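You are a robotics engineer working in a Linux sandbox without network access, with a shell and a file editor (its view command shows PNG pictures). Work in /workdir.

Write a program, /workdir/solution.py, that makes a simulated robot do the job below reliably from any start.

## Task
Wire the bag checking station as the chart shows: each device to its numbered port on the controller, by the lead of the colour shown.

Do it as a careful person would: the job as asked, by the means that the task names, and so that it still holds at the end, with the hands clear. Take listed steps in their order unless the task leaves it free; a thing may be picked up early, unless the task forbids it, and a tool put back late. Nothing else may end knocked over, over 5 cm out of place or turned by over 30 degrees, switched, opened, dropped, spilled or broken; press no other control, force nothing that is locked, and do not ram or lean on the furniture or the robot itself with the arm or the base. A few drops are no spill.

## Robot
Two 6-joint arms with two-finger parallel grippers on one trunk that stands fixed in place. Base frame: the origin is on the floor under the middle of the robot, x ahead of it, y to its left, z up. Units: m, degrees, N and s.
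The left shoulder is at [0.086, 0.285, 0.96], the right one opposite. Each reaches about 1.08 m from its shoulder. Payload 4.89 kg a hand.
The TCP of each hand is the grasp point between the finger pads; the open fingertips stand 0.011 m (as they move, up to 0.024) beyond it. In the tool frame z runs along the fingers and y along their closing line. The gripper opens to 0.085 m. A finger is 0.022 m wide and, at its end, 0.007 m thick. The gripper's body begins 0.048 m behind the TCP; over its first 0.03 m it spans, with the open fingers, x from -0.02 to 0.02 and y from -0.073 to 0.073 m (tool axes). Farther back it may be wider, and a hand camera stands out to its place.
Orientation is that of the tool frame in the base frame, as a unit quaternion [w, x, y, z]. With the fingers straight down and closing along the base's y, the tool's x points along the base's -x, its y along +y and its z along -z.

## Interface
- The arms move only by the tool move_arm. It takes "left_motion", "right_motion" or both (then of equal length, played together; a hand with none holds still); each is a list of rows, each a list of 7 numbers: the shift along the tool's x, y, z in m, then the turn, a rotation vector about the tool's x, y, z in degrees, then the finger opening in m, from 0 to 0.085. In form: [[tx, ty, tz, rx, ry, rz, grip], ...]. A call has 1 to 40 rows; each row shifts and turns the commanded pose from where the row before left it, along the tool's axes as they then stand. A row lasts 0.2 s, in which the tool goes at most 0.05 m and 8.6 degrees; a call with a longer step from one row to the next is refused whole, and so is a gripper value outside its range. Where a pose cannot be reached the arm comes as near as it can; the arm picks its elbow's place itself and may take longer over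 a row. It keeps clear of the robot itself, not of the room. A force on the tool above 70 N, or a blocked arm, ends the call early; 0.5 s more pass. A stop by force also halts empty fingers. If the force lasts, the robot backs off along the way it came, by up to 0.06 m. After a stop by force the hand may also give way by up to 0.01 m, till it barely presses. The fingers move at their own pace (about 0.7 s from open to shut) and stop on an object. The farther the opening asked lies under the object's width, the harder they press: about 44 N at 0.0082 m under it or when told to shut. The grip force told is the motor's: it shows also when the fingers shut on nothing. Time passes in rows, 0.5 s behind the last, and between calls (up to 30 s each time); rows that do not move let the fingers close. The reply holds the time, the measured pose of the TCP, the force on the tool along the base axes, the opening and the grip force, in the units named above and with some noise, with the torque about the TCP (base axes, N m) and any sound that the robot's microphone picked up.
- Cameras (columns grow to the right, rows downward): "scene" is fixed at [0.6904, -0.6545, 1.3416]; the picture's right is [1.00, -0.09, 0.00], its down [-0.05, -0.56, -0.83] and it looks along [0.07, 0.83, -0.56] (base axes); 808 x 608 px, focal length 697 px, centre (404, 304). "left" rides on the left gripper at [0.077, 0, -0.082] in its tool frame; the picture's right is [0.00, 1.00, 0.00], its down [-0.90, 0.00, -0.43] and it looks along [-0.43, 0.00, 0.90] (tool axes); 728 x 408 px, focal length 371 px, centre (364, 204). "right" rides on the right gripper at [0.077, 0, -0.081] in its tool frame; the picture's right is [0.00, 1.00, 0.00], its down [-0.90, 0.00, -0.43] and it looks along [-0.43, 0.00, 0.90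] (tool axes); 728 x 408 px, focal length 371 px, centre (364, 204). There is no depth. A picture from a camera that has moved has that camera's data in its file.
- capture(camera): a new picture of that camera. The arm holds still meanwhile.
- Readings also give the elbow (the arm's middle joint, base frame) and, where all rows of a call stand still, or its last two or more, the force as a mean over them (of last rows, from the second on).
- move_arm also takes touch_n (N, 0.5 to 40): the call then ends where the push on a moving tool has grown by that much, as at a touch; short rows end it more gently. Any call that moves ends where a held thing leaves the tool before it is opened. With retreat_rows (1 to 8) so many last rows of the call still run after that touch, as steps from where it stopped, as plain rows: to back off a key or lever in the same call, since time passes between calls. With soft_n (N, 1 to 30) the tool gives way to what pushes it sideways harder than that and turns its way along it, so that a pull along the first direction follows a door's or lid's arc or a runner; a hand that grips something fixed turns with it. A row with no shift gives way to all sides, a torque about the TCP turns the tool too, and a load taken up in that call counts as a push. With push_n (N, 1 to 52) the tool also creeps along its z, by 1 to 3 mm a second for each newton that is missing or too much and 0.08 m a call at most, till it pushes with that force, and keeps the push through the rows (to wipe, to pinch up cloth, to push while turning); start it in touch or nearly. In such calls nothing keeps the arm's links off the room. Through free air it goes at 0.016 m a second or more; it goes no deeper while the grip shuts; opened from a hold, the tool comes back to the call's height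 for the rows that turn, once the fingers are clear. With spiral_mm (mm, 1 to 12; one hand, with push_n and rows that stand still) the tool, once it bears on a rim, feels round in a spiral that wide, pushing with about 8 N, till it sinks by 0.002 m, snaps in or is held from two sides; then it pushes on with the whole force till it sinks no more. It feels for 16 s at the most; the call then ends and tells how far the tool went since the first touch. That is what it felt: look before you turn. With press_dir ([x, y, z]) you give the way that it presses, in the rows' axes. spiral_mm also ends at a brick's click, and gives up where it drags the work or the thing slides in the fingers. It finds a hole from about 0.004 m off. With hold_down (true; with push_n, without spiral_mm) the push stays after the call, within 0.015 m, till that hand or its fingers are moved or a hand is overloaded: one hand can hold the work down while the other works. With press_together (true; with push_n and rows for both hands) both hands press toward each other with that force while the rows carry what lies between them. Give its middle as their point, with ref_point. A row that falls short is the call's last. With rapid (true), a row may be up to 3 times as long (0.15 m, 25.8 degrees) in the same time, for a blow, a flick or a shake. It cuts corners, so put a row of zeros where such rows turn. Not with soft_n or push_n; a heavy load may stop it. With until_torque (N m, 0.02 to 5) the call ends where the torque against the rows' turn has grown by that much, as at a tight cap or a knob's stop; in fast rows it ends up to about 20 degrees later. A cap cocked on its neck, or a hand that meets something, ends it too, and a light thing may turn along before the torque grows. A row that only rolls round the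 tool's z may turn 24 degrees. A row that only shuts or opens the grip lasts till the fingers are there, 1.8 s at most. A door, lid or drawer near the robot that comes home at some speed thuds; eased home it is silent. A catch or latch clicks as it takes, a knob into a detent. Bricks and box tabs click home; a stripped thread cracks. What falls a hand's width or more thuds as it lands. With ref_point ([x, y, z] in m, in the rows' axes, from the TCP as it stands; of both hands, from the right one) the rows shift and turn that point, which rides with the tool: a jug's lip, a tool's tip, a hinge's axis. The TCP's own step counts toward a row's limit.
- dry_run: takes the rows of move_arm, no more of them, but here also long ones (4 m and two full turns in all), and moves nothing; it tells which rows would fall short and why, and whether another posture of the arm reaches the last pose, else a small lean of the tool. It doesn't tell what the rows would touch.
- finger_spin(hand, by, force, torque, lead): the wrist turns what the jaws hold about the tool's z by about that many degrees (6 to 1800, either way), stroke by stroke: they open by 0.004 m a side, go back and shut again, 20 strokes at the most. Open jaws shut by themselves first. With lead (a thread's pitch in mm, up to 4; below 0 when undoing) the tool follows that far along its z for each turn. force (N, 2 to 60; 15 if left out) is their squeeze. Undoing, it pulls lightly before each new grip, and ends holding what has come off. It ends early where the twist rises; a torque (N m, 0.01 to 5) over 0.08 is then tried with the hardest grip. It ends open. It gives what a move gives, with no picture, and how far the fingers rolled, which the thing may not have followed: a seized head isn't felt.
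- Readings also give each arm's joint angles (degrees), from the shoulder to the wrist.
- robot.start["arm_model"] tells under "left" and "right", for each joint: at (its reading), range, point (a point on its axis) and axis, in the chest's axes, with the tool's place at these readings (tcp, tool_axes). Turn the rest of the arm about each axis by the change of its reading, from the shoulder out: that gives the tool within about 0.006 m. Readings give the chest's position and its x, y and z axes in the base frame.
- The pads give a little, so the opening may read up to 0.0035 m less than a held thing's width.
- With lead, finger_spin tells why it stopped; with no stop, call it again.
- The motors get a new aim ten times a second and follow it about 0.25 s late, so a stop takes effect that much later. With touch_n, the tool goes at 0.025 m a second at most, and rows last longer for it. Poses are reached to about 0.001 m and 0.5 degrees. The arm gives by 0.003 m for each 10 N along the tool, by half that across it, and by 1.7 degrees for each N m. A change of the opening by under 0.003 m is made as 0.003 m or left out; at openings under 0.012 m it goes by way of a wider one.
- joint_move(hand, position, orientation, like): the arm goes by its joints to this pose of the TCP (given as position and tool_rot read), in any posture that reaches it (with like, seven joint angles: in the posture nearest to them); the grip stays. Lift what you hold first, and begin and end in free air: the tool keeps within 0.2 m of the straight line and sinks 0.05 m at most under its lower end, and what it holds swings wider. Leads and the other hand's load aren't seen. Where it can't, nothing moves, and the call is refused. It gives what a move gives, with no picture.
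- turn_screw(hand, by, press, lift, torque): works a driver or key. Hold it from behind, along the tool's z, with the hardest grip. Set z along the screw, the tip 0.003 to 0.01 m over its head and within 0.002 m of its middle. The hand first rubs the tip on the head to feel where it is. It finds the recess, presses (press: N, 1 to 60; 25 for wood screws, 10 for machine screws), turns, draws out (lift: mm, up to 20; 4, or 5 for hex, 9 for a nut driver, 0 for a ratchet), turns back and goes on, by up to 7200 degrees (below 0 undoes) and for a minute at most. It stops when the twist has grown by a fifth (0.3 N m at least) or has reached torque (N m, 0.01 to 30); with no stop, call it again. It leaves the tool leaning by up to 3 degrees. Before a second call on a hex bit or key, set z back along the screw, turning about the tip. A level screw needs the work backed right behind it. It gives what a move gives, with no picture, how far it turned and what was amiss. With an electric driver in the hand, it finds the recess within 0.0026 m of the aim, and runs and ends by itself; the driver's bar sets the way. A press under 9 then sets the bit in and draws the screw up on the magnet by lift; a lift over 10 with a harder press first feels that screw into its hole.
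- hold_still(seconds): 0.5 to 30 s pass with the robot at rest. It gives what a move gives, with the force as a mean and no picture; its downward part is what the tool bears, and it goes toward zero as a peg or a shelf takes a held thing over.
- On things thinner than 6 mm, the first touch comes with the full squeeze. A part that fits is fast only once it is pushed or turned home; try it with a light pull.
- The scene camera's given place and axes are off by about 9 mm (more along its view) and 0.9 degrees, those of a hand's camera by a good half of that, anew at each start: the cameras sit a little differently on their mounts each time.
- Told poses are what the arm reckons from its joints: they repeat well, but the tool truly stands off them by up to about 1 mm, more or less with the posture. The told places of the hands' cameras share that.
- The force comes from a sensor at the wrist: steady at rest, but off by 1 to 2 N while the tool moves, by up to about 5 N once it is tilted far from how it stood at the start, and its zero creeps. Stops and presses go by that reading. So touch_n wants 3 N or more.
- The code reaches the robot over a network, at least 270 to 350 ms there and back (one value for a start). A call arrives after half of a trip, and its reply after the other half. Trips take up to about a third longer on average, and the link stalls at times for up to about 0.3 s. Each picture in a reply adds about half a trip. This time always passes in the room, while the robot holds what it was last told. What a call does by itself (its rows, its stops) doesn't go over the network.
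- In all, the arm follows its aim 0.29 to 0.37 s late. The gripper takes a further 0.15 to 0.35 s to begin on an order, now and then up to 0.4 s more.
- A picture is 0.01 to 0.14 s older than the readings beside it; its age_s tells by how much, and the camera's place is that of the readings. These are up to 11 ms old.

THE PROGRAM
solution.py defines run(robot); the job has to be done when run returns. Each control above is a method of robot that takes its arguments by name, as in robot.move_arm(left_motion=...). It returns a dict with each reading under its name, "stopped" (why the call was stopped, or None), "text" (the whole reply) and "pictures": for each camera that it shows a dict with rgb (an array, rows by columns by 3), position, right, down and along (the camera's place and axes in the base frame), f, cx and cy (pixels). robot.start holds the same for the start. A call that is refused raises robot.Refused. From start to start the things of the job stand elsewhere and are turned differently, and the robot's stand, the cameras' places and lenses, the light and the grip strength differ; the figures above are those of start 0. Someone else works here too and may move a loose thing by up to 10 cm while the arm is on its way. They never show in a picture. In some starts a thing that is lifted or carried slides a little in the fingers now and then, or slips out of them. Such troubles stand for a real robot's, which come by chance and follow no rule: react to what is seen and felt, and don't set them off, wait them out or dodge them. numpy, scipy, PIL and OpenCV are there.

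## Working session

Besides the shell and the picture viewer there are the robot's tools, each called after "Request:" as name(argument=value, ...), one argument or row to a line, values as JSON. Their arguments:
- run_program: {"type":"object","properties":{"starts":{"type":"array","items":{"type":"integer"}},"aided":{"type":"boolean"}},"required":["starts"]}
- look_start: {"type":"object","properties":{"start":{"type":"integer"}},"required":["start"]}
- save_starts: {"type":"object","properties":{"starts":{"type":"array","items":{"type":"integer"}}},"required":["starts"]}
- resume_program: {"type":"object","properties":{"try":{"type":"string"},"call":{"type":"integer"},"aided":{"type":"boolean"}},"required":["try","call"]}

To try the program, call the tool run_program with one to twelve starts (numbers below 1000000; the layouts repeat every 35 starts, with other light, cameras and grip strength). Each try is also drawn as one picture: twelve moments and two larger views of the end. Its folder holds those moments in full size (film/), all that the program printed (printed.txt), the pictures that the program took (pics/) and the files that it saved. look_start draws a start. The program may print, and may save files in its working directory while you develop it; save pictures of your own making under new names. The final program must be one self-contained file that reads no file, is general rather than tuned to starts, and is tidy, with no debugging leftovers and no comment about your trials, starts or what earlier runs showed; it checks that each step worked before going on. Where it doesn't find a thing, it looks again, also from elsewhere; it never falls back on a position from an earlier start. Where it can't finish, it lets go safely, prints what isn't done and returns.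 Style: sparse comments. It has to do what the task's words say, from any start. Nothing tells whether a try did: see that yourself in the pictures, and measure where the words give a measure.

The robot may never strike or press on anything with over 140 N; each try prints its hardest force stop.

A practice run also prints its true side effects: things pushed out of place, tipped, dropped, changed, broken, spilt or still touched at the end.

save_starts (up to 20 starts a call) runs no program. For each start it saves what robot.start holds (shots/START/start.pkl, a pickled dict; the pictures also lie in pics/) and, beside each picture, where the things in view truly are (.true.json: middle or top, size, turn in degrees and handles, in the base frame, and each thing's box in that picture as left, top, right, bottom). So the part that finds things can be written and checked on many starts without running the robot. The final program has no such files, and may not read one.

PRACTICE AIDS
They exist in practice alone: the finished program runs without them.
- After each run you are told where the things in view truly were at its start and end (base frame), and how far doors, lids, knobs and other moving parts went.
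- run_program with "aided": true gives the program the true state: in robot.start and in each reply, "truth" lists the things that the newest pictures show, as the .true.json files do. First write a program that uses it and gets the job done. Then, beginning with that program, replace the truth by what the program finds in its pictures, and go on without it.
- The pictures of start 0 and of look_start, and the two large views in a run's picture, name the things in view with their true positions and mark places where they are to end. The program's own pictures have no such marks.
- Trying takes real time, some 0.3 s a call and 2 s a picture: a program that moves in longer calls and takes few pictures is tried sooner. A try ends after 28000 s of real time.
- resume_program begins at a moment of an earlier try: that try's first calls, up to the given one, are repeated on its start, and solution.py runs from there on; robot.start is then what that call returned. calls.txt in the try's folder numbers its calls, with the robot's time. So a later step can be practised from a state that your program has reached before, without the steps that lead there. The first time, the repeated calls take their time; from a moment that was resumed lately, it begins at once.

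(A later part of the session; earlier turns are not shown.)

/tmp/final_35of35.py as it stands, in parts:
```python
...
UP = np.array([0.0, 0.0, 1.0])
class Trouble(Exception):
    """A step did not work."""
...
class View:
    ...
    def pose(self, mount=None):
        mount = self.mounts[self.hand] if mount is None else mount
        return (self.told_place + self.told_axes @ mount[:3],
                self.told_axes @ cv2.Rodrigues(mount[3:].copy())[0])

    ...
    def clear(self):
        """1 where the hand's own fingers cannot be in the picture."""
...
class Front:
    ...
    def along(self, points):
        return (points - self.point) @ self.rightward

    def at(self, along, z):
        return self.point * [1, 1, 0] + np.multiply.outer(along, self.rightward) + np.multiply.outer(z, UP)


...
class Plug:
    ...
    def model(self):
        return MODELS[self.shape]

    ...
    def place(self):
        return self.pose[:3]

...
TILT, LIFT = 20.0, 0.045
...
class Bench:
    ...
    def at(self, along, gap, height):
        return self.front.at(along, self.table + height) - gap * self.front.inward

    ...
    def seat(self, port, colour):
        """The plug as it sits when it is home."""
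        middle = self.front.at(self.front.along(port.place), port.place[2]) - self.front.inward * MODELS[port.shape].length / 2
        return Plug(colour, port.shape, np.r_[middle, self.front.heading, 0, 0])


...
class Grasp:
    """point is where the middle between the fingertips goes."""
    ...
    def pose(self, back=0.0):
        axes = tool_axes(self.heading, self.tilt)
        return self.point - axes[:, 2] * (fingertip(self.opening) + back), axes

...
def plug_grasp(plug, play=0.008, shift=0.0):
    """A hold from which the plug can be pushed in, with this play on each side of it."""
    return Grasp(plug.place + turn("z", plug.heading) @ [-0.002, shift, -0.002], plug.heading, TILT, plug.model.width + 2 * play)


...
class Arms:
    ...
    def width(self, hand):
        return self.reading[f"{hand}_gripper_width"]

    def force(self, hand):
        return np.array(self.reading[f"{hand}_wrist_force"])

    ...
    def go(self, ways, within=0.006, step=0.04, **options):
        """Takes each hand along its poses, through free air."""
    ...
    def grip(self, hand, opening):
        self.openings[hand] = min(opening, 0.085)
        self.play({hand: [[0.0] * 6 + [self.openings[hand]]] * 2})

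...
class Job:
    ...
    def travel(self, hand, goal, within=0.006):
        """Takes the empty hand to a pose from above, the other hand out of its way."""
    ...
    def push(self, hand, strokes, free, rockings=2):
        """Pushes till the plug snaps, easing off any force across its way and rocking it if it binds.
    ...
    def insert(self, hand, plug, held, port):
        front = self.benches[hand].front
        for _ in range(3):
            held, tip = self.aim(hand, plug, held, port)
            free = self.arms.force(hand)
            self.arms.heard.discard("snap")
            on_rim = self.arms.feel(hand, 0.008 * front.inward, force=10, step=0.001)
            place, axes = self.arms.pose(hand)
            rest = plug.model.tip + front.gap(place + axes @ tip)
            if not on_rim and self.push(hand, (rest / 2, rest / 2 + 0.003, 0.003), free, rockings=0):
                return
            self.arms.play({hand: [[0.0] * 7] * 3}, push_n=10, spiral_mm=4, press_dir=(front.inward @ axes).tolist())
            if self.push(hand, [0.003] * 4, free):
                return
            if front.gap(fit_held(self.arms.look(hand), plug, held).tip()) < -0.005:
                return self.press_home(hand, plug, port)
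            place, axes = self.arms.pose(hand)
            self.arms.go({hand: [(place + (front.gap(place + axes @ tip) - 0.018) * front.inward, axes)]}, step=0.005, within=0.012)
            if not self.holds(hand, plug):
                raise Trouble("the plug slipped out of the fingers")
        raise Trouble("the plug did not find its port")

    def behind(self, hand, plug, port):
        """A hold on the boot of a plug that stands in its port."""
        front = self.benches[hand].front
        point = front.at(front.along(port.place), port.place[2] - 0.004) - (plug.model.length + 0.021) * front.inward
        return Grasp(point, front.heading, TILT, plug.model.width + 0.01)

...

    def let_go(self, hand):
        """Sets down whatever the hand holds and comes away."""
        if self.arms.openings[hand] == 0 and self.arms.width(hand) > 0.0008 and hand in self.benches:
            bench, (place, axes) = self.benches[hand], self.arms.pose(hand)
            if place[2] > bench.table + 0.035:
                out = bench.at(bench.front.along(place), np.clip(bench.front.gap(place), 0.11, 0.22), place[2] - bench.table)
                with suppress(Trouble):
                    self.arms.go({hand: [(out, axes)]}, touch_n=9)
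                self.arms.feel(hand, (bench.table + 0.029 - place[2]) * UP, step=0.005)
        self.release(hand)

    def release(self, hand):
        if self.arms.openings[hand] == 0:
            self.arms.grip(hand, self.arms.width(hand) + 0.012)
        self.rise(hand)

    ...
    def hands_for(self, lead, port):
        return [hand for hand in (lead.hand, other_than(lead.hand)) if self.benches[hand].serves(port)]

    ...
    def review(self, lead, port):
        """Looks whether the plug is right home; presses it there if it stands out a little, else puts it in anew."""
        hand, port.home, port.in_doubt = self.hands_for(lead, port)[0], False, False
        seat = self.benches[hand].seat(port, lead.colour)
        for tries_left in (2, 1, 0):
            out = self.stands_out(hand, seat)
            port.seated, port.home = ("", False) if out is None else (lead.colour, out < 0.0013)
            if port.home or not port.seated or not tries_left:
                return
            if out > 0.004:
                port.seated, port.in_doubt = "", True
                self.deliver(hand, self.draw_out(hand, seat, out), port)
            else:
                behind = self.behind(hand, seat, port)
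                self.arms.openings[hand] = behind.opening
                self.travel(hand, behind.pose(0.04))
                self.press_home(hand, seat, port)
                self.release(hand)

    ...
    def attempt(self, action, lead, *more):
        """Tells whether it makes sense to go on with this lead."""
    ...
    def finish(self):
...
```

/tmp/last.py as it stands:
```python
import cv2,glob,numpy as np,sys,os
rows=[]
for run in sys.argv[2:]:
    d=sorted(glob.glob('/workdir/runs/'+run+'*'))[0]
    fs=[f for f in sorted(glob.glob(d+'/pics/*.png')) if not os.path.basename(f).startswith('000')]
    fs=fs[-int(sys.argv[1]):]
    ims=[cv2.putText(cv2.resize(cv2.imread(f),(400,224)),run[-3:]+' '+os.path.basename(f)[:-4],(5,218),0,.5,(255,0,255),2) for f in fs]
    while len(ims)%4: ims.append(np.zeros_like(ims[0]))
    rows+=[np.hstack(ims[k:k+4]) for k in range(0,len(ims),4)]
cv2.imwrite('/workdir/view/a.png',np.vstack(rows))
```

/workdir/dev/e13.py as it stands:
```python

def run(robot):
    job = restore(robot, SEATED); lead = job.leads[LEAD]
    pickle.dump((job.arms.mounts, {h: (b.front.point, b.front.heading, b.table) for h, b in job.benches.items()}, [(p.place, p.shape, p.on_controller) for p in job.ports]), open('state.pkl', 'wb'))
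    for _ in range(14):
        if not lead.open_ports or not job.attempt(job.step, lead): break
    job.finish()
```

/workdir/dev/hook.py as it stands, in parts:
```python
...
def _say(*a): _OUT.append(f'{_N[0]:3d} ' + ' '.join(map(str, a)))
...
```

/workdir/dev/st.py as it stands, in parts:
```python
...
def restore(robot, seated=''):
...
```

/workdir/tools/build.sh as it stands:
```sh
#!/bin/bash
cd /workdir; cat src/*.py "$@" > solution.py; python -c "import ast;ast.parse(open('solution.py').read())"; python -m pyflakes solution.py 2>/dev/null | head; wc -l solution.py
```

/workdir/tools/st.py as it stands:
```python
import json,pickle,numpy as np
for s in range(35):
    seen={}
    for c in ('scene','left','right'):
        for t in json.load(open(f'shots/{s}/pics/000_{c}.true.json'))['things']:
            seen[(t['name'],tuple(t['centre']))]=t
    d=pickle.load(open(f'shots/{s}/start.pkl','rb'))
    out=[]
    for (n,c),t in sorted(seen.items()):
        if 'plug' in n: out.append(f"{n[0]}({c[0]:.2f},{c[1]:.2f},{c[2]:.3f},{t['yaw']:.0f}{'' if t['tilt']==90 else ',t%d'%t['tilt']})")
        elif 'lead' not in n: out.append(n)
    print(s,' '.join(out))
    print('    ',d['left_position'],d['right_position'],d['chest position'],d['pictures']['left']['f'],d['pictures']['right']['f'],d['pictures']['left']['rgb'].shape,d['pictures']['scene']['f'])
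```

```bash
cd /workdir; for f in runs/05[0-9]*/trace.txt runs/07*/trace.txt; do grep -q PRESS_HOME $f && { echo "=== $f"; grep -B3 -A9 PRESS_HOME $f | cut -c1-170 | head -26; }; done | head -300; grep -n "def fingertip" -A5 solution.py
```

```text
=== runs/050_start247/trace.txt
318   stands_out right g(0.8711,-0.0439,0.7776 h0 p0 r0 f0.00) -> -0.0005 
321   plug_in_port  -> y(0.8697,-0.1830,0.7774 h-3 p-0 r-0 f0.98) 
321   stands_out right y(0.8711,-0.1838,0.7775 h0 p0 r0 f0.00) -> 0.0014 
323 PRESS_HOME right y(0.8711,-0.1838,0.7775 h0 p0 r0 f0.00) P(-0.1838,0.7775)
324   grip right 0.0240 -> None (0.0241, 0.1)
326   grip right 0.0000 -> None (0.0037, 26.7)
327   play 36 [ 0.8298 -0.1833  0.7957] [-8.0, -0.4, 0.3] None 
328   play 36 [ 0.8315 -0.1834  0.7954] [-12.4, -0.8, 0.9] None 
329   play 36 [ 0.8328 -0.1835  0.796 ] [-16.9, -0.9, 0.4] None 
330   play 36 [ 0.8343 -0.1832  0.7959] [-22.9, -1.0, 2.6] None 
331   play 36 [ 0.8356 -0.1837  0.7964] [-28.0, -0.8, 2.2] None 
332   play 36 [ 0.8371 -0.1836  0.7966] [-33.7, -1.3, 3.6] None 
333   play 36 [ 0.8368 -0.184   0.7968] [-33.0, -1.2, 1.7] None 
=== runs/050_start260/trace.txt
306   stands_out left r(0.8699,0.0847,0.7779 h-0 p0 r0 f0.00) -> -0.0000 
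309   plug_in_port  -> g(0.8707,0.0353,0.7778 h1 p-1 r0 f0.99) 
309   stands_out right g(0.8721,0.0352,0.7778 h0 p0 r0 f0.00) -> 0.0014 
310 PRESS_HOME right g(0.8721,0.0352,0.7778 h0 p0 r0 f0.00) P(0.0352,0.7778)
311   grip right 0.0260 -> None (0.0265, 0.2)
313   grip right 0.0000 -> None (0.0036, 33.0)
314   play 36 [0.8305 0.0358 0.7965] [-9.8, -1.0, 0.8] None 
315   play 36 [0.8318 0.036  0.7959] [-13.3, -0.5, 1.4] None 
316   play 36 [0.8328 0.0357 0.7963] [-17.6, -1.4, 2.1] None 
317   play 36 [0.8343 0.0362 0.7966] [-23.8, -2.9, 2.6] None 
318   play 36 [0.8356 0.036  0.7967] [-30.1, -2.9, 3.6] None 
319   play 36 [0.8357 0.036  0.7967] [-29.8, -2.9, 3.9] None 
320   play 36 [0.8355 0.0357 0.7975] [-29.3, -1.8, 2.1] None 
=== runs/050_start270/trace.txt
294   stands_out left y(0.8716,0.1348,0.7783 h-0 p0 r0 f0.00) -> 0.0003 
296   plug_in_port  -> r(0.8698,0.0858,0.7780 h-3 p1 r0 f0.98) 
296   stands_out left r(0.8716,0.0849,0.7779 h-0 p0 r0 f0.00) -> 0.0018 
298 PRESS_HOME left r(0.8716,0.0849,0.7779 h-0 p0 r0 f0.00) P(0.0849,0.7779)
299   grip left 0.0240 -> None (0.0235, 0.0)
301   grip left 0.0000 -> None (0.0036, 37.3)
302   play 36 [0.8309 0.0841 0.796 ] [-10.8, -1.7, -0.4] None 
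303   play 36 [0.8324 0.0841 0.7964] [-15.9, 0.1, 1.2] None 
304   play 36 [0.8338 0.0839 0.7969] [-20.4, -0.5, 0.8] None 
305   play 36 [0.8348 0.084  0.7971] [-27.2, -0.6, 1.0] None 
306   play 36 [0.8357 0.0842 0.7974] [-31.4, 0.6, 1.8] None 
307   play 36 [0.8362 0.0846 0.7976] [-31.2, -0.3, 1.4] None 
308   play 36 [0.8359 0.0844 0.7979] [-32.2, -0.1, 1.2] None 
=== runs/050_start277/trace.txt
397   stands_out left y(0.8711,0.1855,0.7768 h0 p0 r0 f0.00) -> -0.0002 
400   plug_in_port  -> r(0.8687,0.1355,0.7768 h-0 p0 r0 f0.99) 
400   stands_out left r(0.8712,0.1355,0.7767 h0 p0 r0 f0.00) -> 0.0024 
402 PRESS_HOME left r(0.8712,0.1355,0.7767 h0 p0 r0 f0.00) P(0.1356,0.7767)
403   grip left 0.0240 -> None (0.024, 0.0)
405   grip left 0.0000 -> None (0.0056, 23.9)
406   play 36 [0.8297 0.1355 0.7942] [-9.5, 1.9, 0.3] None 
407   play 36 [0.8304 0.1355 0.7943] [-17.2, 2.4, 1.9] None 
408   play 36 [0.8306 0.1354 0.7945] [-25.5, 3.7, 2.8] None 
409   play 36 [0.8279 0.1351 0.7896] [12.1, 2.4, 1.8] None d): the force on the tool passed its limit at 70 N (the readings
410   play 36 [0.8273 0.1348 0.7888] [3.9, 3.1, 1.5] None 
411   play 36 [0.8277 0.1346 0.7878] [-6.5, 2.7, 0.0] None 
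412   play 36 [0.8275 0.1347 0.7861] [-9.7, 1.6, 0.5] None 
--
424   grip left 0.0152 -> None (0.0148, 0.0)
427   plug_in_port  -> r(0.8682,0.1355,0.7768 h-0 p1 r-0 f0.99) 
427   stands_out left r(0.8712,0.1355,0.7767 h0 p0 r0 f0.00) -> 0.0029 
428 PRESS_HOME left r(0.8712,0.1355,0.7767 h0 p0 r0 f0.00) P(0.1356,0.7767)
429   grip left 0.0240 -> None (0.024, 0.0)
431   grip left 0.0000 -> None (0.0024, 25.7)
432   play 36 [0.83   0.135  0.7952] [-7.5, 1.8, 1.1] None 
433   play 36 [0.8318 0.134  0.7944] [-12.1, 2.2, 0.6] None 
434   play 36 [0.8337 0.1346 0.7938] [-14.5, 1.6, 1.2] None 
435   play 36 [0.8351 0.1335 0.7942] [-21.1, 2.8, 2.4] None 
436   play 36 [0.8362 0.1337 0.7945] [-24.9, 2.7, 0.7] None 
437   play 36 [0.8376 0.1338 0.7945] [-32.9, 3.4, 3.2] None 
=== runs/052_start289/trace.txt
263   stands_out right g(0.8711,-0.0954,0.7769 h0 p0 r0 f0.00) -> 0.0002 
265   plug_in_port  -> y(0.8698,-0.2355,0.7771 h-0 p-1 r0 f0.98) 
265   stands_out right y(0.8712,-0.2353,0.7771 h0 p0 r0 f0.00) -> 0.0014 
266 PRESS_HOME right y(0.8712,-0.2353,0.7771 h0 p0 r0 f0.00) P(-0.2353,0.7771)
267   grip right 0.0240 -> None (0.0237, 0.0)
269   grip right 0.0000 -> None (0.0052, 36.7)
270   play 36 [ 0.8292 -0.2349  0.7945] [-13.1, -0.1, -0.9] None 
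271   play 36 [ 0.8295 -0.2347  0.7945] [-23.1, -0.4, 0.4] None 
272   play 36 [ 0.8297 -0.2345  0.7945] [-30.5, -1.5, 1.2] None 
273   play 36 [ 0.8297 -0.2347  0.795 ] [-28.8, -0.3, 0.3] None 
274   play 36 [ 0.8299 -0.2344  0.7952] [-39.8, -0.4, 2.6] None 
275   play 36 [ 0.83   -0.2344  0.7955] [-39.3, -0.6, 1.1] None 
276   play 36 [ 0.8292 -0.2346  0.7949] [-42.3, -1.6, -0.5] None 
=== runs/054_start296/trace.txt
340   stands_out left r(0.8710,0.0838,0.7751 h0 p0 r0 f0.00) -> 0.0002 
344   plug_in_port  -> g(0.8688,0.0354,0.7793 h-0 p-0 r0 f0.99) 
344   stands_out right g(0.8714,0.0355,0.7793 h-0 p0 r0 f0.00) -> 0.0027 
346 PRESS_HOME right g(0.8714,0.0355,0.7793 h-0 p0 r0 f0.00) P(0.0355,0.7793)
347   grip right 0.0260 -> None (0.0256, 0.0)
349   grip right 0.0000 -> None (0.0036, 25.2)
350   play 36 [0.8294 0.0363 0.7977] [-9.0, -0.3, 1.3] None 
351   play 36 [0.8318 0.0369 0.7972] [-12.3, 0.1, 2.1] None 
352   play 36 [0.8332 0.0371 0.7976] [-17.9, -1.6, 2.4] None 
353   play 36 [0.8345 0.0371 0.7976] [-23.1, -2.6, 3.1] None 
354   play 36 [0.8355 0.0369 0.7982] [-27.9, -2.7, 3.2] None 
355   play 36 [0.8372 0.0369 0.7991] [-31.9, -2.7, 3.8] None 
356   play 36 [0.837  0.0367 0.7989] [-32.6, -2.5, 4.0] None 
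=== runs/054_start306/trace.txt
359   stands_out left r(0.8701,0.0843,0.7771 h-0 p0 r0 f0.00) -> -0.0005 
363   plug_in_port  -> g(0.8701,-0.0937,0.7787 h0 p-1 r0 f0.97) 
363   stands_out right g(0.8718,-0.0936,0.7788 h0 p0 r0 f0.00) -> 0.0017 
364 PRESS_HOME right g(0.8718,-0.0936,0.7788 h0 p0 r0 f0.00) P(-0.0936,0.7788)
365   grip right 0.0260 -> None (0.026, 0.1)
367   grip right 0.0000 -> None (0.0035, 40.4)
368   play 36 [ 0.8306 -0.0927  0.7971] [-9.0, -0.9, 1.6] None 
369   play 36 [ 0.8321 -0.0926  0.7973] [-14.4, -1.6, 2.6] None 
370   play 36 [ 0.833  -0.093   0.7979] [-19.5, -2.5, 3.4] None 
371   play 36 [ 0.8342 -0.0931  0.798 ] [-25.1, -2.7, 4.6] None 
372   play 36 [ 0.8357 -0.0931  0.7985] [-29.9, -3.5, 4.7] None 
373   play 36 [ 0.8358 -0.0932  0.7985] [-29.9, -3.6, 4.7] None 
374   play 36 [ 0.8354 -0.0939  0.7986] [-29.0, -2.8, 2.5] None 
=== runs/059_start364/trace.txt
338   stands_out left b(0.8703,0.2852,0.7769 h0 p0 r0 f0.00) -> 0.0003 
341   plug_in_port  -> y(0.8678,0.2343,0.7770 h2 p0 r-0 f1.00) 
341   stands_out left y(0.8703,0.2352,0.7770 h0 p0 r0 f0.00) -> 0.0025 
342 PRESS_HOME left y(0.8703,0.2352,0.7770 h0 p0 r0 f0.00) P(0.2352,0.7770)
343   grip left 0.0240 -> None (0.0244, 0.0)
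345   grip left 0.0000 -> None (0.0056, 34.9)
346   play 36 [0.829  0.2346 0.7946] [-8.4, 0.4, 0.0] None 
347   play 36 [0.8294 0.235  0.7946] [-18.4, 0.5, 0.9] None 
348   play 36 [0.8295 0.2349 0.7946] [-25.5, 1.3, 1.7] None 
349   play 36 [0.8298 0.2348 0.7948] [-33.8, 1.4, 2.0] None 
350   play 36 [0.8298 0.2348 0.7948] [-33.9, 1.1, 1.8] None 
351   play 36 [0.8298 0.2348 0.7948] [-33.7, 1.3, 2.0] None 
352   play 36 [0.829  0.2348 0.7948] [-37.7, 1.7, 0.7] None 
=== runs/070_start341/trace.txt
348   stands_out left b(0.8715,0.3156,0.7772 h-0 p0 r0 f0.00) -> 0.0009 
350   plug_in_port  -> b(0.8699,0.1853,0.7774 h-0 p-0 r-0 f0.97) 
350   stands_out left b(0.8713,0.1857,0.7774 h-0 p0 r0 f0.00) -> 0.0014 
351 PRESS_HOME left b(0.8713,0.1857,0.7774 h-0 p0 r0 f0.00) P(0.1856,0.7774)
352   grip left 0.0260 -> None (0.0256, 0.1)
354   grip left 0.0000 -> None (0.0036, 26.8)
355   play 36 [0.8294 0.1856 0.7944] [-10.1, -0.3, -0.4] None 
356   play 36 [0.8298 0.1851 0.7939] [-18.9, -0.8, 0.7] None 
357   play 36 [0.8301 0.185  0.7947] [-26.8, 0.4, 1.0] None 
358   play 36 [0.8304 0.1848 0.7947] [-36.6, 1.4, 1.3] None 
359   play 36 [0.8304 0.1851 0.7947] [-35.1, -0.6, 1.7] None 
360   play 36 [0.8304 0.1851 0.7947] [-35.1, -0.1, 1.6] None 
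361   play 36 [0.8296 0.1851 0.7943] [-37.8, 0.2, 0.0] None 
=== runs/071_start336/trace.txt
326   plug_in_port  -> b(0.8698,0.3152,0.7759 h-0 p-1 r0 f0.98) 
326   stands_out left b(0.8714,0.3155,0.7759 h0 p0 r0 f0.00) -> 0.0016 
328   comes_free  -> True 
329 PRESS_HOME left b(0.8714,0.3155,0.7759 h0 p0 r0 f0.00) P(0.3155,0.7759)
330   grip left 0.0260 -> None (0.0255, 0.1)
332   grip left 0.0000 -> None (0.0055, 40.2)
333   play 36 [0.83   0.3154 0.7948] [-11.6, 0.5, 2.1] None 
334   play 36 [0.8303 0.3153 0.7949] [-22.3, 0.7, 3.6] None 
335   play 36 [0.8305 0.315  0.795 ] [-31.3, 1.8, 3.3] None 
336   play 36 [0.8305 0.3152 0.7948] [-31.3, 1.8, 3.2] None 
337   play 36 [0.8305 0.3152 0.7948] [-31.4, 1.9, 3.1] None 
338   play 36 [0.8305 0.3156 0.7949] [-29.1, -0.2, 1.4] None 
339   play 36 [0.8299 0.3153 0.7945] [-31.6, 0.2, 0.2] None 
=== runs/071_start399/trace.txt
372   plug_in_port  -> r(0.8636,0.5548,0.7765 h2 p0 r0 f0.97) 
372   stands_out left r(0.8706,0.5557,0.7766 h0 p0 r0 f0.00) -> 0.0070 
374   comes_free  -> True 
375 PRESS_HOME left r(0.8706,0.5557,0.7766 h0 p0 r0 f0.00) P(0.5557,0.7766)
376   grip left 0.0240 -> None (0.0239, 0.0)
378   grip left 0.0000 -> None (0.0037, 22.7)
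379   play 36 [0.8299 0.5557 0.7939] [-8.7, 0.2, -0.9] None 
380   play 36 [0.8307 0.5557 0.794 ] [-12.5, -0.2, -0.9] None 
381   play 36 [0.8321 0.5554 0.7933] [-16.7, 0.9, -0.9] None 
382   play 36 [0.8332 0.5557 0.7923] [-25.8, -0.8, -1.1] None 
383   play 36 [0.8336 0.5556 0.7916] [-31.1, 0.4, -1.1] None 
384   play 36 [0.8337 0.5555 0.7914] [-30.8, 0.2, -0.9] None 
385   play 36 [0.8334 0.5557 0.79  ] [-33.2, -1.0, -0.9] None 
--
399   comes_free  -> True 
401   plug_in_port  -> r(0.8628,0.5553,0.7765 h0 p0 r0 f0.96) 
401   stands_out left r(0.8706,0.5557,0.7766 h0 p0 r0 f0.00) -> 0.0077 
402 PRESS_HOME left r(0.8706,0.5557,0.7766 h0 p0 r0 f0.00) P(0.5557,0.7766)
403   grip left 0.0240 -> None (0.0236, 0.2)
405   grip left 0.0000 -> None (0.0031, 23.6)
406   play 36 [0.8298 0.5552 0.7949] [-8.9, 0.2, -0.6] None 
407   play 36 [0.8313 0.5553 0.7937] [-12.2, 0.4, -0.1] None 
408   play 36 [0.8327 0.5556 0.7932] [-17.5, -0.2, -0.9] None 
409   play 36 [0.8331 0.5556 0.7926] [-24.5, -0.3, -0.4] None 
410   play 36 [0.8335 0.5558 0.7915] [-33.2, 1.4, -0.1] None 
411   play 36 [0.8336 0.5557 0.7913] [-32.5, 1.1, -0.2] None 
=== runs/073_start337/trace.txt
164   play 36 [ 0.8646 -0.2356  0.7852] [-30.2, -4.2, -1.4] None 
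165   play 36 [ 0.8648 -0.2349  0.7846] [-28.0, -1.4, -1.4] None 
166   fit_held  -> y(0.8802,-0.2370,0.7608 h0 p27 r0 f0.80) 
166 PRESS_HOME right y(0.8430,-0.2356,0.7785 h-0 p0 r0 f0.00) P(-0.2360,0.7786)
167   grip right 0.0240 -> None (0.0237, 0.0)
170   grip right 0.0000 -> None (0.0, 32.0)
170   !! press_home the plug did not stay in its port
171   grip right 0.0120 -> None (0.012, 0.1)
173   comes_free  -> True 
173 STEP yellow
175   plug_in_port  -> y(0.8668,-0.2386,0.7787 h5 p0 r0 f0.13) 
177   plug_in_port  -> y(0.8707,-0.2360,0.7786 h-0 p0 r0 f0.00) 
179   plug_in_port  -> y(0.8707,-0.2360,0.7786 h-0 p0 r0 f0.00) 
--
235   plug_in_port  -> r(0.8691,0.0854,0.7766 h-0 p1 r-0 f0.99) 
235   stands_out left r(0.8706,0.0853,0.7765 h0 p0 r0 f0.00) -> 0.0015 
237   comes_free  -> True 
238 PRESS_HOME left r(0.8706,0.0853,0.7765 h0 p0 r0 f0.00) P(0.0853,0.7765)
239   grip left 0.0240 -> None (0.0237, 0.0)
241   grip left 0.0000 -> None (0.0032, 39.6)
242   play 36 [0.8294 0.0855 0.795 ] [-8.6, 0.1, 0.9] None 
243   play 36 [0.8308 0.0851 0.7951] [-14.2, -0.4, 2.0] None 
244   play 36 [0.8325 0.0848 0.7948] [-20.2, 1.2, 2.7] None 
245   play 36 [0.8333 0.0848 0.7952] [-24.0, 0.5, 2.3] None 
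246   play 36 [0.8345 0.0845 0.7954] [-29.3, 1.5, 3.0] None 
247   play 36 [0.8347 0.0847 0.7954] [-29.8, -0.2, 3.2] None 
=== runs/078_start481/trace.txt
349   plug_in_port  -> b(0.8703,0.3151,0.7755 h-0 p-1 r-0 f0.98) 
349   stands_out left b(0.8717,0.3147,0.7755 h-0 p0 r0 f0.00) -> 0.0014 
351   comes_free  -> True 
352 PRESS_HOME left b(0.8717,0.3147,0.7755 h-0 p0 r0 f0.00) P(0.3147,0.7755)
353   grip left 0.0260 -> None (0.0265, 0.0)
355   grip left 0.0000 -> None (0.0057, 25.0)
356   play 36 [0.8298 0.3143 0.7933] [-13.6, 1.8, -0.4] None 
357   play 36 [0.8302 0.3148 0.7929] [-21.3, 2.2, 0.2] None 
358   play 36 [0.8323 0.315  0.7923] [-23.0, 2.2, -0.3] None 
359   play 36 [0.8347 0.3154 0.7917] [-24.6, 1.9, -0.3] None 
360   play 36 [0.8374 0.3153 0.7911] [-25.9, 0.7, -0.9] None 
361   play 36 [0.839  0.3152 0.7907] [-29.1, 0.9, -1.0] None 
362   play 36 [0.8384 0.3155 0.7898] [-30.7, 0.9, -1.0] None 
=== runs/078_start504/trace.txt
 80   play 36 [ 0.8665 -0.1375  0.8061] [-32.4, -2.1, 1.4] None 
 81   play 36 [ 0.8667 -0.137   0.8062] [-29.5, -1.1, 0.2] None 
 82   fit_held  -> y(0.8718,-0.1382,0.7789 h3 p-10 r-0 f0.93) 
 82 PRESS_HOME right y(0.7119,0.1016,0.7472 h115 p-1 r0 f0.99) P(-0.1368,0.7784)
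 83   grip right 0.0240 -> None (0.0236, 0.1)
 86   grip right 0.0000 -> None (0.0065, 38.3)
 87   play 36 [ 0.8285 -0.1362  0.7976] [-12.3, -1.3, 2.8] None 
 88   play 36 [ 0.8293 -0.1357  0.7972] [-19.0, -1.3, 2.9] None 
 89   play 36 [ 0.8301 -0.1356  0.7972] [-26.0, -0.8, 3.0] None 
 90   play 36 [ 0.8329 -0.1351  0.7969] [-30.2, -0.1, 1.8] None 
 91   play 36 [ 0.833  -0.1351  0.7968] [-27.3, -0.4, 0.7] None 
 92   play 36 [ 0.833  -0.1351  0.7968] [-27.3, -0.3, 0.6] None 
 93   play 36 [ 0.8336 -0.1354  0.7952] [-25.9, -0.4, -1.3] snap 
--
257   play 36 [0.8634 0.4131 0.7951] [-23.9, -1.8, 0.0] None 
258   play 36 [0.8637 0.4137 0.795 ] [-25.3, 0.7, -0.6] None 
259   fit_held  -> b(0.8722,0.4144,0.7730 h2 p6 r0 f0.96) 
259 PRESS_HOME left b(0.7666,0.2990,0.7462 h-90 p-2 r0 f1.00) P(0.4151,0.7770)
260   grip left 0.0260 -> None (0.0256, 0.0)
263   grip left 0.0000 -> None (0.004, 36.6)
264   play 36 [0.8297 0.4147 0.796 ] [-10.0, 0.4, 3.1] None 
265   play 36 [0.8312 0.4148 0.7962] [-16.7, 1.2, 4.2] None 
266   play 36 [0.8322 0.4145 0.7963] [-22.6, 1.8, 5.4] None 
267   play 36 [0.8357 0.4151 0.7973] [-21.3, 0.5, 5.1] snap 
268   grip left 0.0160 -> None (0.016, 0.0)
270   comes_free  -> True 
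=== runs/078_start516/trace.txt
341   plug_in_port  -> b(0.8704,0.3149,0.7774 h0 p-1 r0 f0.96) 
341   stands_out left b(0.8718,0.3147,0.7774 h0 p0 r0 f0.00) -> 0.0014 
343   comes_free  -> True 
344 PRESS_HOME left b(0.8718,0.3147,0.7774 h0 p0 r0 f0.00) P(0.3147,0.7774)
345   grip left 0.0260 -> None (0.0264, 0.1)
347   grip left 0.0000 -> None (0.0032, 39.1)
348   play 36 [0.8295 0.3151 0.7945] [-14.0, -0.1, 1.2] None 
349   play 36 [0.8298 0.3151 0.7944] [-22.3, -0.5, 1.9] None 
350   play 36 [0.83   0.315  0.7943] [-29.6, -0.2, 2.6] None 
351   play 36 [0.8301 0.3149 0.7945] [-32.6, 1.3, 2.4] None 
352   play 36 [0.8301 0.3151 0.7945] [-31.1, -0.1, 1.9] None 
353   play 36 [0.8301 0.3152 0.7946] [-31.1, -0.3, 2.0] None 
354   play 36 [0.8292 0.3151 0.7936] [-33.8, 0.3, 2.0] None 
119:def fingertip(opening):
120-    """How far the fingertips stand beyond the TCP."""
121-    return np.sqrt(0.0575 ** 2 - (opening / 2 - 0.0055) ** 2) - 0.0329
122-
123-
124-def box_corners(xs, ys, zs):
```

```bash
cd /workdir; ls tools; cat tools/mkstate.py tools/state.py 2>/dev/null; tail -3 runs/078_start516/calls.txt; tail -3 runs/078_start481/calls.txt; grep LEADS runs/078_start516/trace.txt runs/078_start481/trace.txt
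python - <<'E'
import re
p='/workdir/src/60_job.py'; s=open(p).read()
old=s[s.index('    def behind(self'):s.index('    def let_go(self')]
new='''    def behind(self, hand, plug, port, out):
        """A hold on the boot of a plug that stands this far out of its port."""
        front = self.benches[hand].front
        point = front.at(front.along(port.place), port.place[2] - 0.006) - (plug.model.length + out + 0.015) * front.inward
        return Grasp(point, front.heading, TILT, plug.model.width + 0.01)

    def press_home(self, hand, behind):
        """Pushes a plug from behind its body, where it cannot slide in the fingers."""
        self.arms.grip(hand, behind.opening)
        self.arms.go({hand: [behind.pose()]}, within=0.002, step=0.01)
        self.arms.grip(hand, 0.0)
        if not 0.002 < self.arms.width(hand) < 0.009:
            raise Trouble("the fingers did not get the plug's boot")
        self.arms.heard.discard("snap")
        self.push(hand, (0.005, *[0.003] * 5), self.arms.force(hand))

'''
s=s.replace(old,new)
s=s.replace("return self.press_home(hand, plug, port)","return self.press_home(hand, self.behind(hand, plug, port, 0.005))")
s=s.replace("behind = self.behind(hand, seat, port)\n","behind = self.behind(hand, seat, port, out)\n")
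s=s.replace("self.press_home(hand, seat, port)","self.press_home(hand, behind)")
open(p,'w').write(s)
E
cat src/*.py | diff /tmp/final_35of35.py -
```

```text
at.py
ba0.py
br.sh
build.sh
ed.py
lg.py
lg2.py
lg3.py
load.py
m2.py
mkst.py
mont.py
mp.py
pick.py
pics.py
res.sh
show.py
st.py
t_air.py
t_air2.py
t_askew.py
t_cal.py
t_cmp.py
t_cross.py
t_det.py
t_dim.py
t_fail.py
t_fp.py
t_hang.py
t_hang2.py
t_hang3.py
t_haul.py
t_held.py
t_ins.py
t_order.py
t_over.py
t_plan.py
t_port.py
t_prof.py
t_pull.py
t_rise.py
t_room.py
t_shed.py
t_sight.py
t_sil.py
t_snare.py
t_steps.py
t_strip.py
t_top.py
t_wall.py
tr.sh
393 926.0 s move_arm
394 926.4 s capture
395 930.6 s move_arm
403 901.7 s move_arm
404 902.0 s capture
405 905.1 s move_arm
runs/078_start516/trace.txt: 45 LEADS [(1, 'blue', 'P(0.1845,0.7771) P(0.3148,0.7768)'), (2, 'yellow', 'P(0.1343,0.7770) P(-0.2352,0.7777)'), (3, 'red', 'P(0.0843,0.7771) P(0.4552,0.7766)'), (4, 'green', 'P(0.0344,0.7772) P(-0.0951,0.7776)')]
runs/078_start481/trace.txt: 45 LEADS [(1, 'blue', 'P(0.1844,0.7753) P(0.3147,0.7752)'), (2, 'yellow', 'P(0.1343,0.7753) P(-0.2346,0.7767)'), (3, 'red', 'P(0.0844,0.7754) P(0.4550,0.7749)'), (4, 'green', 'P(0.0357,0.7766) P(-0.0944,0.7766)')]
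1694c1694
<                 return self.press_home(hand, plug, port)
---
>                 return self.press_home(hand, self.behind(hand, plug, port, 0.005))
1701,1702c1701,1702
<     def behind(self, hand, plug, port):
<         """A hold on the boot of a plug that stands in its port."""
---
>     def behind(self, hand, plug, port, out):
>         """A hold on the boot of a plug that stands this far out of its port."""
1704c1704
<         point = front.at(front.along(port.place), port.place[2] - 0.004) - (plug.model.length + 0.021) * front.inward
---
>         point = front.at(front.along(port.place), port.place[2] - 0.006) - (plug.model.length + out + 0.015) * front.inward
1707c1707
<     def press_home(self, hand, plug, port):
---
>     def press_home(self, hand, behind):
1709d1708
<         behind = self.behind(hand, plug, port)
1714c1713
<             raise Trouble("the plug did not stay in its port")
---
>             raise Trouble("the fingers did not get the plug's boot")
1893c1892
<                 behind = self.behind(hand, seat, port)
---
>                 behind = self.behind(hand, seat, port, out)
1896c1895
<                 self.press_home(hand, seat, port)
---
>                 self.press_home(hand, behind)
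```

```bash
cd /workdir; cat tools/mkst.py; echo ----; cat tools/res.sh; echo ----; cat tools/br.sh; echo; cat tools/tr.sh
```

```text
import pickle,numpy as np,sys
d='/workdir/runs/'+sys.argv[1]
M,B,P=pickle.load(open(d+'/state.pkl','rb'))
l=lambda x: x.tolist() if isinstance(x,(np.ndarray,np.generic)) else x
s=({h:l(m) for h,m in M.items()},{h:[l(x) for x in b] for h,b in B.items()},[[l(x) for x in p] for p in P])
log=pickle.load(open(d+'/log.pkl','rb'))
open('/workdir/dev/st.py','w').write('\nSTATE='+repr(s)+'\nARM='+repr({k:log[0][2][k] for k in ('arm_model','chest position','chest axes')})+'''
_L=Linkage.__init__
Linkage.__init__=lambda s,st,h:_L(s,ARM,h)
def restore(robot, seated=''):
    job = Job(robot); A = job.arms
    M, B, P = STATE
    A.mounts.update({h: np.array(m) for h, m in M.items()}); job.ports += [Port(np.array(p[0]), *p[1:]) for p in P]
    job.benches = {h: Bench(Front(np.array(b[0]), b[1]), b[2], job.ports, job.linkages[h]) for h, b in B.items()}
    p = job.ports
    job.leads = [Lead('blue', 1, [p[2], p[1]], 'left'), Lead('yellow', 2, [p[3], p[7]], 'right'), Lead('red', 3, [p[4], p[0]], 'left'), Lead('green', 4, [p[5], p[6]], 'right')]
    for lead in job.leads:
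        for port in lead.ports:
            if str(p.index(port)) in seated: port.seated = lead.colour; port.used = True
    for h in HANDS: A.openings[h] = 0.0 if A.reading[h + '_gripper_force'] > 10 else min(0.085, A.width(h))
    return job
''')
----
#!/bin/bash
# res.sh RUN seated lead
cd /workdir; python tools/mkst.py $1; echo "SEATED='$2'; LEAD=$3" >> dev/st.py; tools/build.sh dev/st.py dev/e13.py dev/hook.py
----
#!/bin/bash
# br.sh RUN pattern : brief trace
grep -v "comes_free  -> True\|feel\|come_down  \|sight_port\|play 36\|plug_in_port\|cord_off\|stands_out\|grip" runs/$1/trace.txt | cut -c1-140 | sed -n "${2:-1,\$}p"

#!/bin/bash
# short trace
for r in "$@"; do echo "== $r"; grep -E "STEP|CONNECT|best|order|overhang|hanging|!!|PRESS|END|find_plugs" runs/$r/trace.txt | sed -E 's/,0\.74[0-9]+ / /g; s/ r-?[0-9]+ f/ f/g; s/(0\.[0-9]{3})[0-9]/\1/g; s/find_plugs  -> //; s/ +/ /g; s/best -> //; s/(CONNECT \w+) .* (G\(.*)/\1 \2/' | awk '/STEP/{s=$0;next} {print}' | uniq | cut -c1-150; done
```

```bash
cd /workdir; python tools/mkst.py 078_start516; cat > dev/e27.py <<'E'

def run(robot):
    job = restore(robot, '01234567')
    A = job.arms
    real, seen = Job.stands_out, set()
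    def once(s, hand, seat):
        out = real(s, hand, seat); key = round(seat.place[1], 3)
        _say('  measured', out)
        if out is not None and key not in seen:
            seen.add(key); return max(out, 0.0014)
        return out
    Job.stands_out = once
    for k, pi, pull in ((2, 0, 0), (0, 1, 0.005), (0, 2, 0), (1, 3, 0.005), (2, 4, 0), (3, 5, 0.006), (3, 6, 0), (1, 7, 0.006)):
        lead, port = job.leads[k], job.ports[pi]
        hand = job.hands_for(lead, port)[0]; bench = job.benches[hand]; seat = bench.seat(port, lead.colour)
        if pull:
            g = plug_grasp(seat); g.point -= 0.004 * UP
            A.openings[hand] = g.opening; job.travel(hand, g.pose(0.04)); A.go({hand: [g.pose()]}, within=0.002); A.grip(hand, 0.0)
            p, ax = A.pose(hand); A.go({hand: [(p - pull * bench.front.inward, ax)]}, step=0.002)
            job.release(hand); A.heard.clear()
        _say('PULLED', lead.colour, pi, pull)
        job.attempt(job.review, lead, port)
        for _ in range(3):
            if not lead.open_ports or not job.attempt(job.step, lead): break
    job.finish()
E
tools/build.sh dev/st.py dev/e27.py dev/hook.py
```

```text
2081 solution.py
```

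Request:
resume_program(
  try="078_start516",
  call=395,
)

```text
start 516: the program ran to its end; ended at 1387 s after 279 calls; force stops 0; side effects: none; picture: runs/083_start516/film.png
truly, at the start (base frame, m): blue lead middle [0.665, 0.343, 0.743]; blue plug middle [0.665, 0.206, 0.747], turned -170.0 degrees; blue plug middle [0.713, 0.214, 0.747], turned -170.0 degrees; yellow lead middle [0.712, -0.125, 0.743]; yellow plug middle [0.662, 0.032, 0.747], turned 9.0 degrees; yellow plug middle [0.709, 0.04, 0.747], turned 9.0 degrees; red lead middle [0.774, 0.39, 0.743]; red plug middle [0.764, 0.225, 0.747], turned -175.0 degrees; red plug middle [0.812, 0.229, 0.747], turned -175.0 degrees; green lead middle [0.818, -0.014, 0.743]; green plug middle [0.764, 0.112, 0.747], turned 13.0 degrees; green plug middle [0.811, 0.123, 0.747], turned 13.0 degrees
truly, at the end (base frame, m): blue lead middle [0.742, 0.255, 0.758]; blue plug middle [0.873, 0.185, 0.778], turned -90.0 degrees; yellow lead middle [0.741, -0.05, 0.754]; yellow plug middle [0.871, 0.135, 0.778], turned -90.0 degrees; yellow plug middle [0.871, -0.235, 0.778], turned -90.0 degrees; red lead middle [0.741, 0.268, 0.756]; red plug middle [0.871, 0.085, 0.778], turned -90.0 degrees; green lead middle [0.748, -0.03, 0.77]; green plug middle [0.873, -0.095, 0.778], turned -90.0 degrees; green plug middle [0.873, 0.035, 0.778], turned 90.0 degrees
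```

```bash
cd /workdir; cp /tmp/final_35of35.py solution.py; grep -v "comes_free\|plug_in_port\|stands_out" runs/083_start516/trace.txt | cut -c1-120 | awk '/play 36/{n++; if(n<=5||/snap|pop|limit/)print; next}{n=0;print}' | head -170; python /tmp/last.py 16 083_start516
```

```text
  0 PULLED red 0 0
  2   measured 6.632242298796297e-05
  5 PRESS_HOME left G(0.841,0.455 h0 t20 w0.024 c0)
  6   grip left 0.0240 -> None (0.0241, 0.1)
  8   grip left 0.0000 -> None (0.0068, 41.3)
  9   play 36 [0.8338 0.4551 0.7931] [-11.7, 0.3, 2.8] None 
 10   play 36 [0.8339 0.4551 0.7933] [-21.0, -0.8, 3.1] None 
 11   play 36 [0.8341 0.4549 0.7933] [-31.1, 0.5, 4.6] None 
 12   play 36 [0.8341 0.4549 0.7933] [-30.6, 0.5, 4.5] None 
 13   play 36 [0.8341 0.4551 0.7934] [-32.1, -0.8, 2.8] None 
 27   grip left 0.0192 -> None (0.0189, 0.0)
 31   measured -0.00011359454749751072
 36   grip left 0.0000 -> None (0.016, 43.0)
 38   grip left 0.0280 -> None (0.0276, 0.1)
 40 PULLED blue 1 0.005
 42   measured 0.0022411559201920075
 45 PRESS_HOME left G(0.841,0.315 h0 t20 w0.026 c0)
 46   grip left 0.0260 -> None (0.0264, 0.1)
 48   grip left 0.0000 -> None (0.0068, 42.0)
 49   play 36 [0.8349 0.3145 0.793 ] [-7.5, -1.0, 1.5] None 
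 50   play 36 [0.8352 0.3145 0.7929] [-18.3, 0.0, 3.0] None 
 51   play 36 [0.8354 0.3147 0.7925] [-25.2, 1.1, 4.9] None 
 52   play 36 [0.8356 0.3148 0.7925] [-33.9, 0.6, 5.0] None 
 53   play 36 [0.8357 0.3149 0.7926] [-33.7, 0.4, 3.3] None 
 67   grip left 0.0195 -> None (0.02, 0.1)
 71   measured -0.00015994386997636618
 71 PULLED blue 2 0
 73   measured 0.0004355447593962069
 74 PRESS_HOME left G(0.841,0.185 h0 t20 w0.026 c0)
 75   grip left 0.0260 -> None (0.026, 0.0)
 77   grip left 0.0000 -> None (0.0068, 41.9)
 78   play 36 [0.8341 0.1848 0.7939] [-12.7, 1.2, 1.5] None 
 79   play 36 [0.8344 0.1847 0.7937] [-22.8, 1.0, 2.9] None 
 80   play 36 [0.8346 0.1848 0.7936] [-30.4, 0.4, 3.2] None 
 81   play 36 [0.8346 0.1848 0.7936] [-30.1, 0.1, 2.9] None 
 82   play 36 [0.8346 0.1848 0.7935] [-30.3, 0.1, 3.0] None 
 96   grip left 0.0192 -> None (0.0189, 0.0)
100   measured -0.0003469589904665886
105   grip left 0.0000 -> None (0.0137, 42.8)
107   grip left 0.0257 -> None (0.0252, 0.1)
109 PULLED yellow 3 0.005
111   measured 0.0019482736703727924
112 PRESS_HOME left G(0.841,0.134 h0 t20 w0.024 c0)
113   grip left 0.0240 -> None (0.0237, 0.1)
115   grip left 0.0000 -> None (0.0072, 41.9)
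116   play 36 [0.8352 0.1343 0.7939] [-7.8, 1.4, 1.7] None 
117   play 36 [0.836  0.1344 0.7933] [-15.2, 0.3, 2.0] None 
118   play 36 [0.8362 0.1344 0.7928] [-26.7, 2.1, 4.6] None 
119   play 36 [0.8362 0.1345 0.7929] [-26.4, 1.6, 3.1] None 
120   play 36 [0.8362 0.1346 0.7928] [-23.2, 0.5, 2.3] None 
134   grip left 0.0195 -> None (0.0192, 0.1)
138   measured -0.000315414267779637
138 PULLED red 4 0
142   measured -0.00035364082556653756
143 PRESS_HOME left G(0.841,0.084 h0 t20 w0.024 c0)
144   grip left 0.0240 -> None (0.0241, 0.1)
146   grip left 0.0000 -> None (0.0064, 41.6)
147   play 36 [0.8334 0.084  0.7934] [-13.0, 1.9, 2.5] None 
148   play 36 [0.8335 0.0839 0.7935] [-21.5, 1.8, 2.7] None 
149   play 36 [0.8337 0.0839 0.7932] [-32.5, 3.2, 3.9] None 
150   play 36 [0.8338 0.0843 0.7932] [-33.5, 2.5, 2.8] None 
151   play 36 [0.8339 0.0848 0.793 ] [-30.1, 1.3, 2.3] None 
165   grip left 0.0188 -> None (0.0189, 0.1)
169   measured -0.00021753038171769268
173   grip right 0.0000 -> None (0.016, 42.3)
175   grip right 0.0280 -> None (0.0279, 0.1)
177 PULLED green 5 0.006
179   measured 0.0018790299614584727
182 PRESS_HOME right G(0.839,0.034 h-0 t20 w0.026 c0)
183   grip right 0.0260 -> None (0.0264, 0.2)
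185   grip right 0.0000 -> None (0.0064, 41.3)
186   play 36 [0.8327 0.035  0.7931] [-10.2, 0.4, 2.1] None 
187   play 36 [0.8335 0.0351 0.7932] [-18.3, 0.1, 2.3] None 
188   play 36 [0.8337 0.0354 0.7934] [-25.1, -0.4, 2.6] None 
189   play 36 [0.8339 0.0355 0.7934] [-34.4, -1.2, 3.4] None 
190   play 36 [0.8339 0.0356 0.7935] [-33.7, -0.9, 1.7] None 
204   grip right 0.0192 -> None (0.0189, 0.1)
208   measured -0.0006488403345806543
208 PULLED green 6 0
210   measured 0.00045161839877229555
213 PRESS_HOME right G(0.839,-0.095 h-0 t20 w0.026 c0)
214   grip right 0.0260 -> None (0.0264, 0.0)
216   grip right 0.0000 -> None (0.0064, 41.2)
217   play 36 [ 0.8321 -0.0947  0.7936] [-13.0, 0.3, 1.2] None 
218   play 36 [ 0.8323 -0.0943  0.7937] [-21.3, -1.4, 1.4] None 
219   play 36 [ 0.8325 -0.0942  0.7934] [-30.7, -1.1, 2.9] None 
220   play 36 [ 0.8325 -0.0942  0.7934] [-30.7, -1.3, 2.8] None 
221   play 36 [ 0.8326 -0.0942  0.7933] [-30.6, -1.5, 2.6] None 
235   grip right 0.0188 -> None (0.0189, 0.0)
239   measured -0.0001938224918469865
244   grip right 0.0000 -> None (0.014, 42.5)
246   grip right 0.0257 -> None (0.0256, 0.1)
248 PULLED yellow 7 0.006
250   measured 0.0028247995307176844
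251 PRESS_HOME right G(0.838,-0.235 h-0 t20 w0.024 c0)
252   grip right 0.0240 -> None (0.0244, 0.1)
254   grip right 0.0000 -> None (0.0064, 41.1)
255   play 36 [ 0.8318 -0.2348  0.794 ] [-9.9, 0.0, 1.5] None 
256   play 36 [ 0.8331 -0.2348  0.794 ] [-14.5, 0.8, 2.6] None 
257   play 36 [ 0.8333 -0.2347  0.7941] [-23.8, 0.8, 2.3] None 
258   play 36 [ 0.8334 -0.2344  0.7942] [-32.5, -1.4, 4.4] None 
259   play 36 [ 0.8335 -0.2344  0.7942] [-35.0, -0.8, 4.3] None 
273   grip right 0.0192 -> None (0.0189, 0.0)
277   measured -8.281072650988264e-05
279 END t 1386.4 cpu 4.8
```

View /workdir/view/a.png

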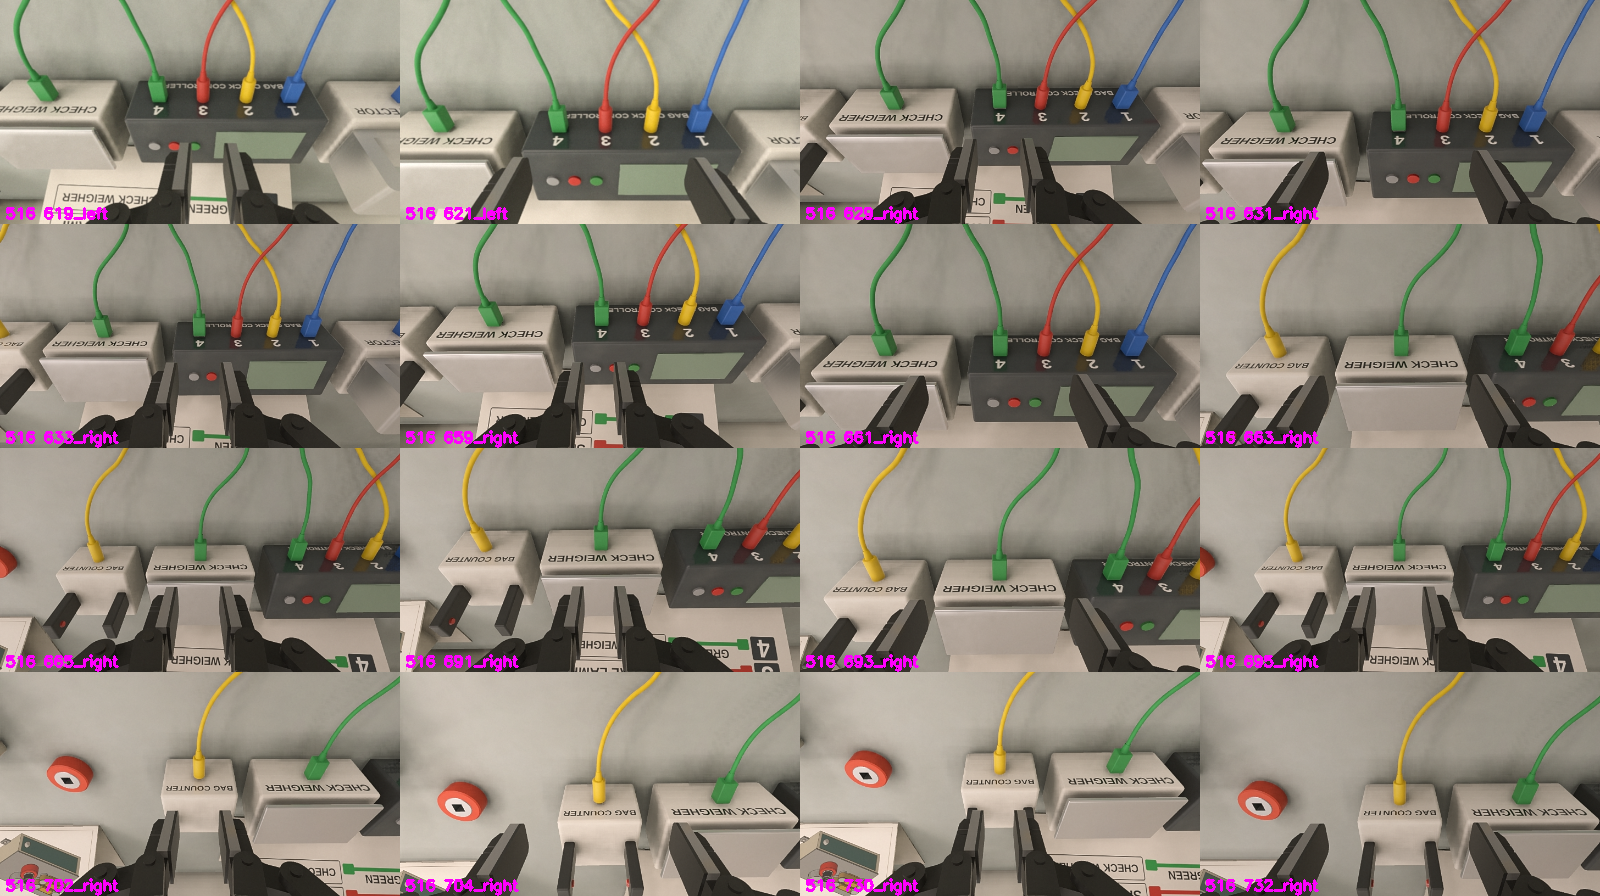

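```bash
cd /workdir; tools/build.sh; md5sum solution.py; cp solution.py /tmp/final_v2.py; diff /tmp/final_35of35.py solution.py | grep -c '^>'; grep -n -E "pickle|open\(|_say|import " solution.py
```

```text
1970 solution.py
4e30c57d7cfdc904389a378ef9a892ee  solution.py
8
2:from contextlib import suppress
3:from dataclasses import dataclass, field, replace
4:from functools import cache
5:from itertools import combinations, islice, permutations, product
7:import cv2
8:import numpy as np
9:from scipy import ndimage
10:from scipy.optimize import least_squares, linear_sum_assignment
11:from scipy.spatial import cKDTree
12:from scipy.spatial.transform import Rotation
```

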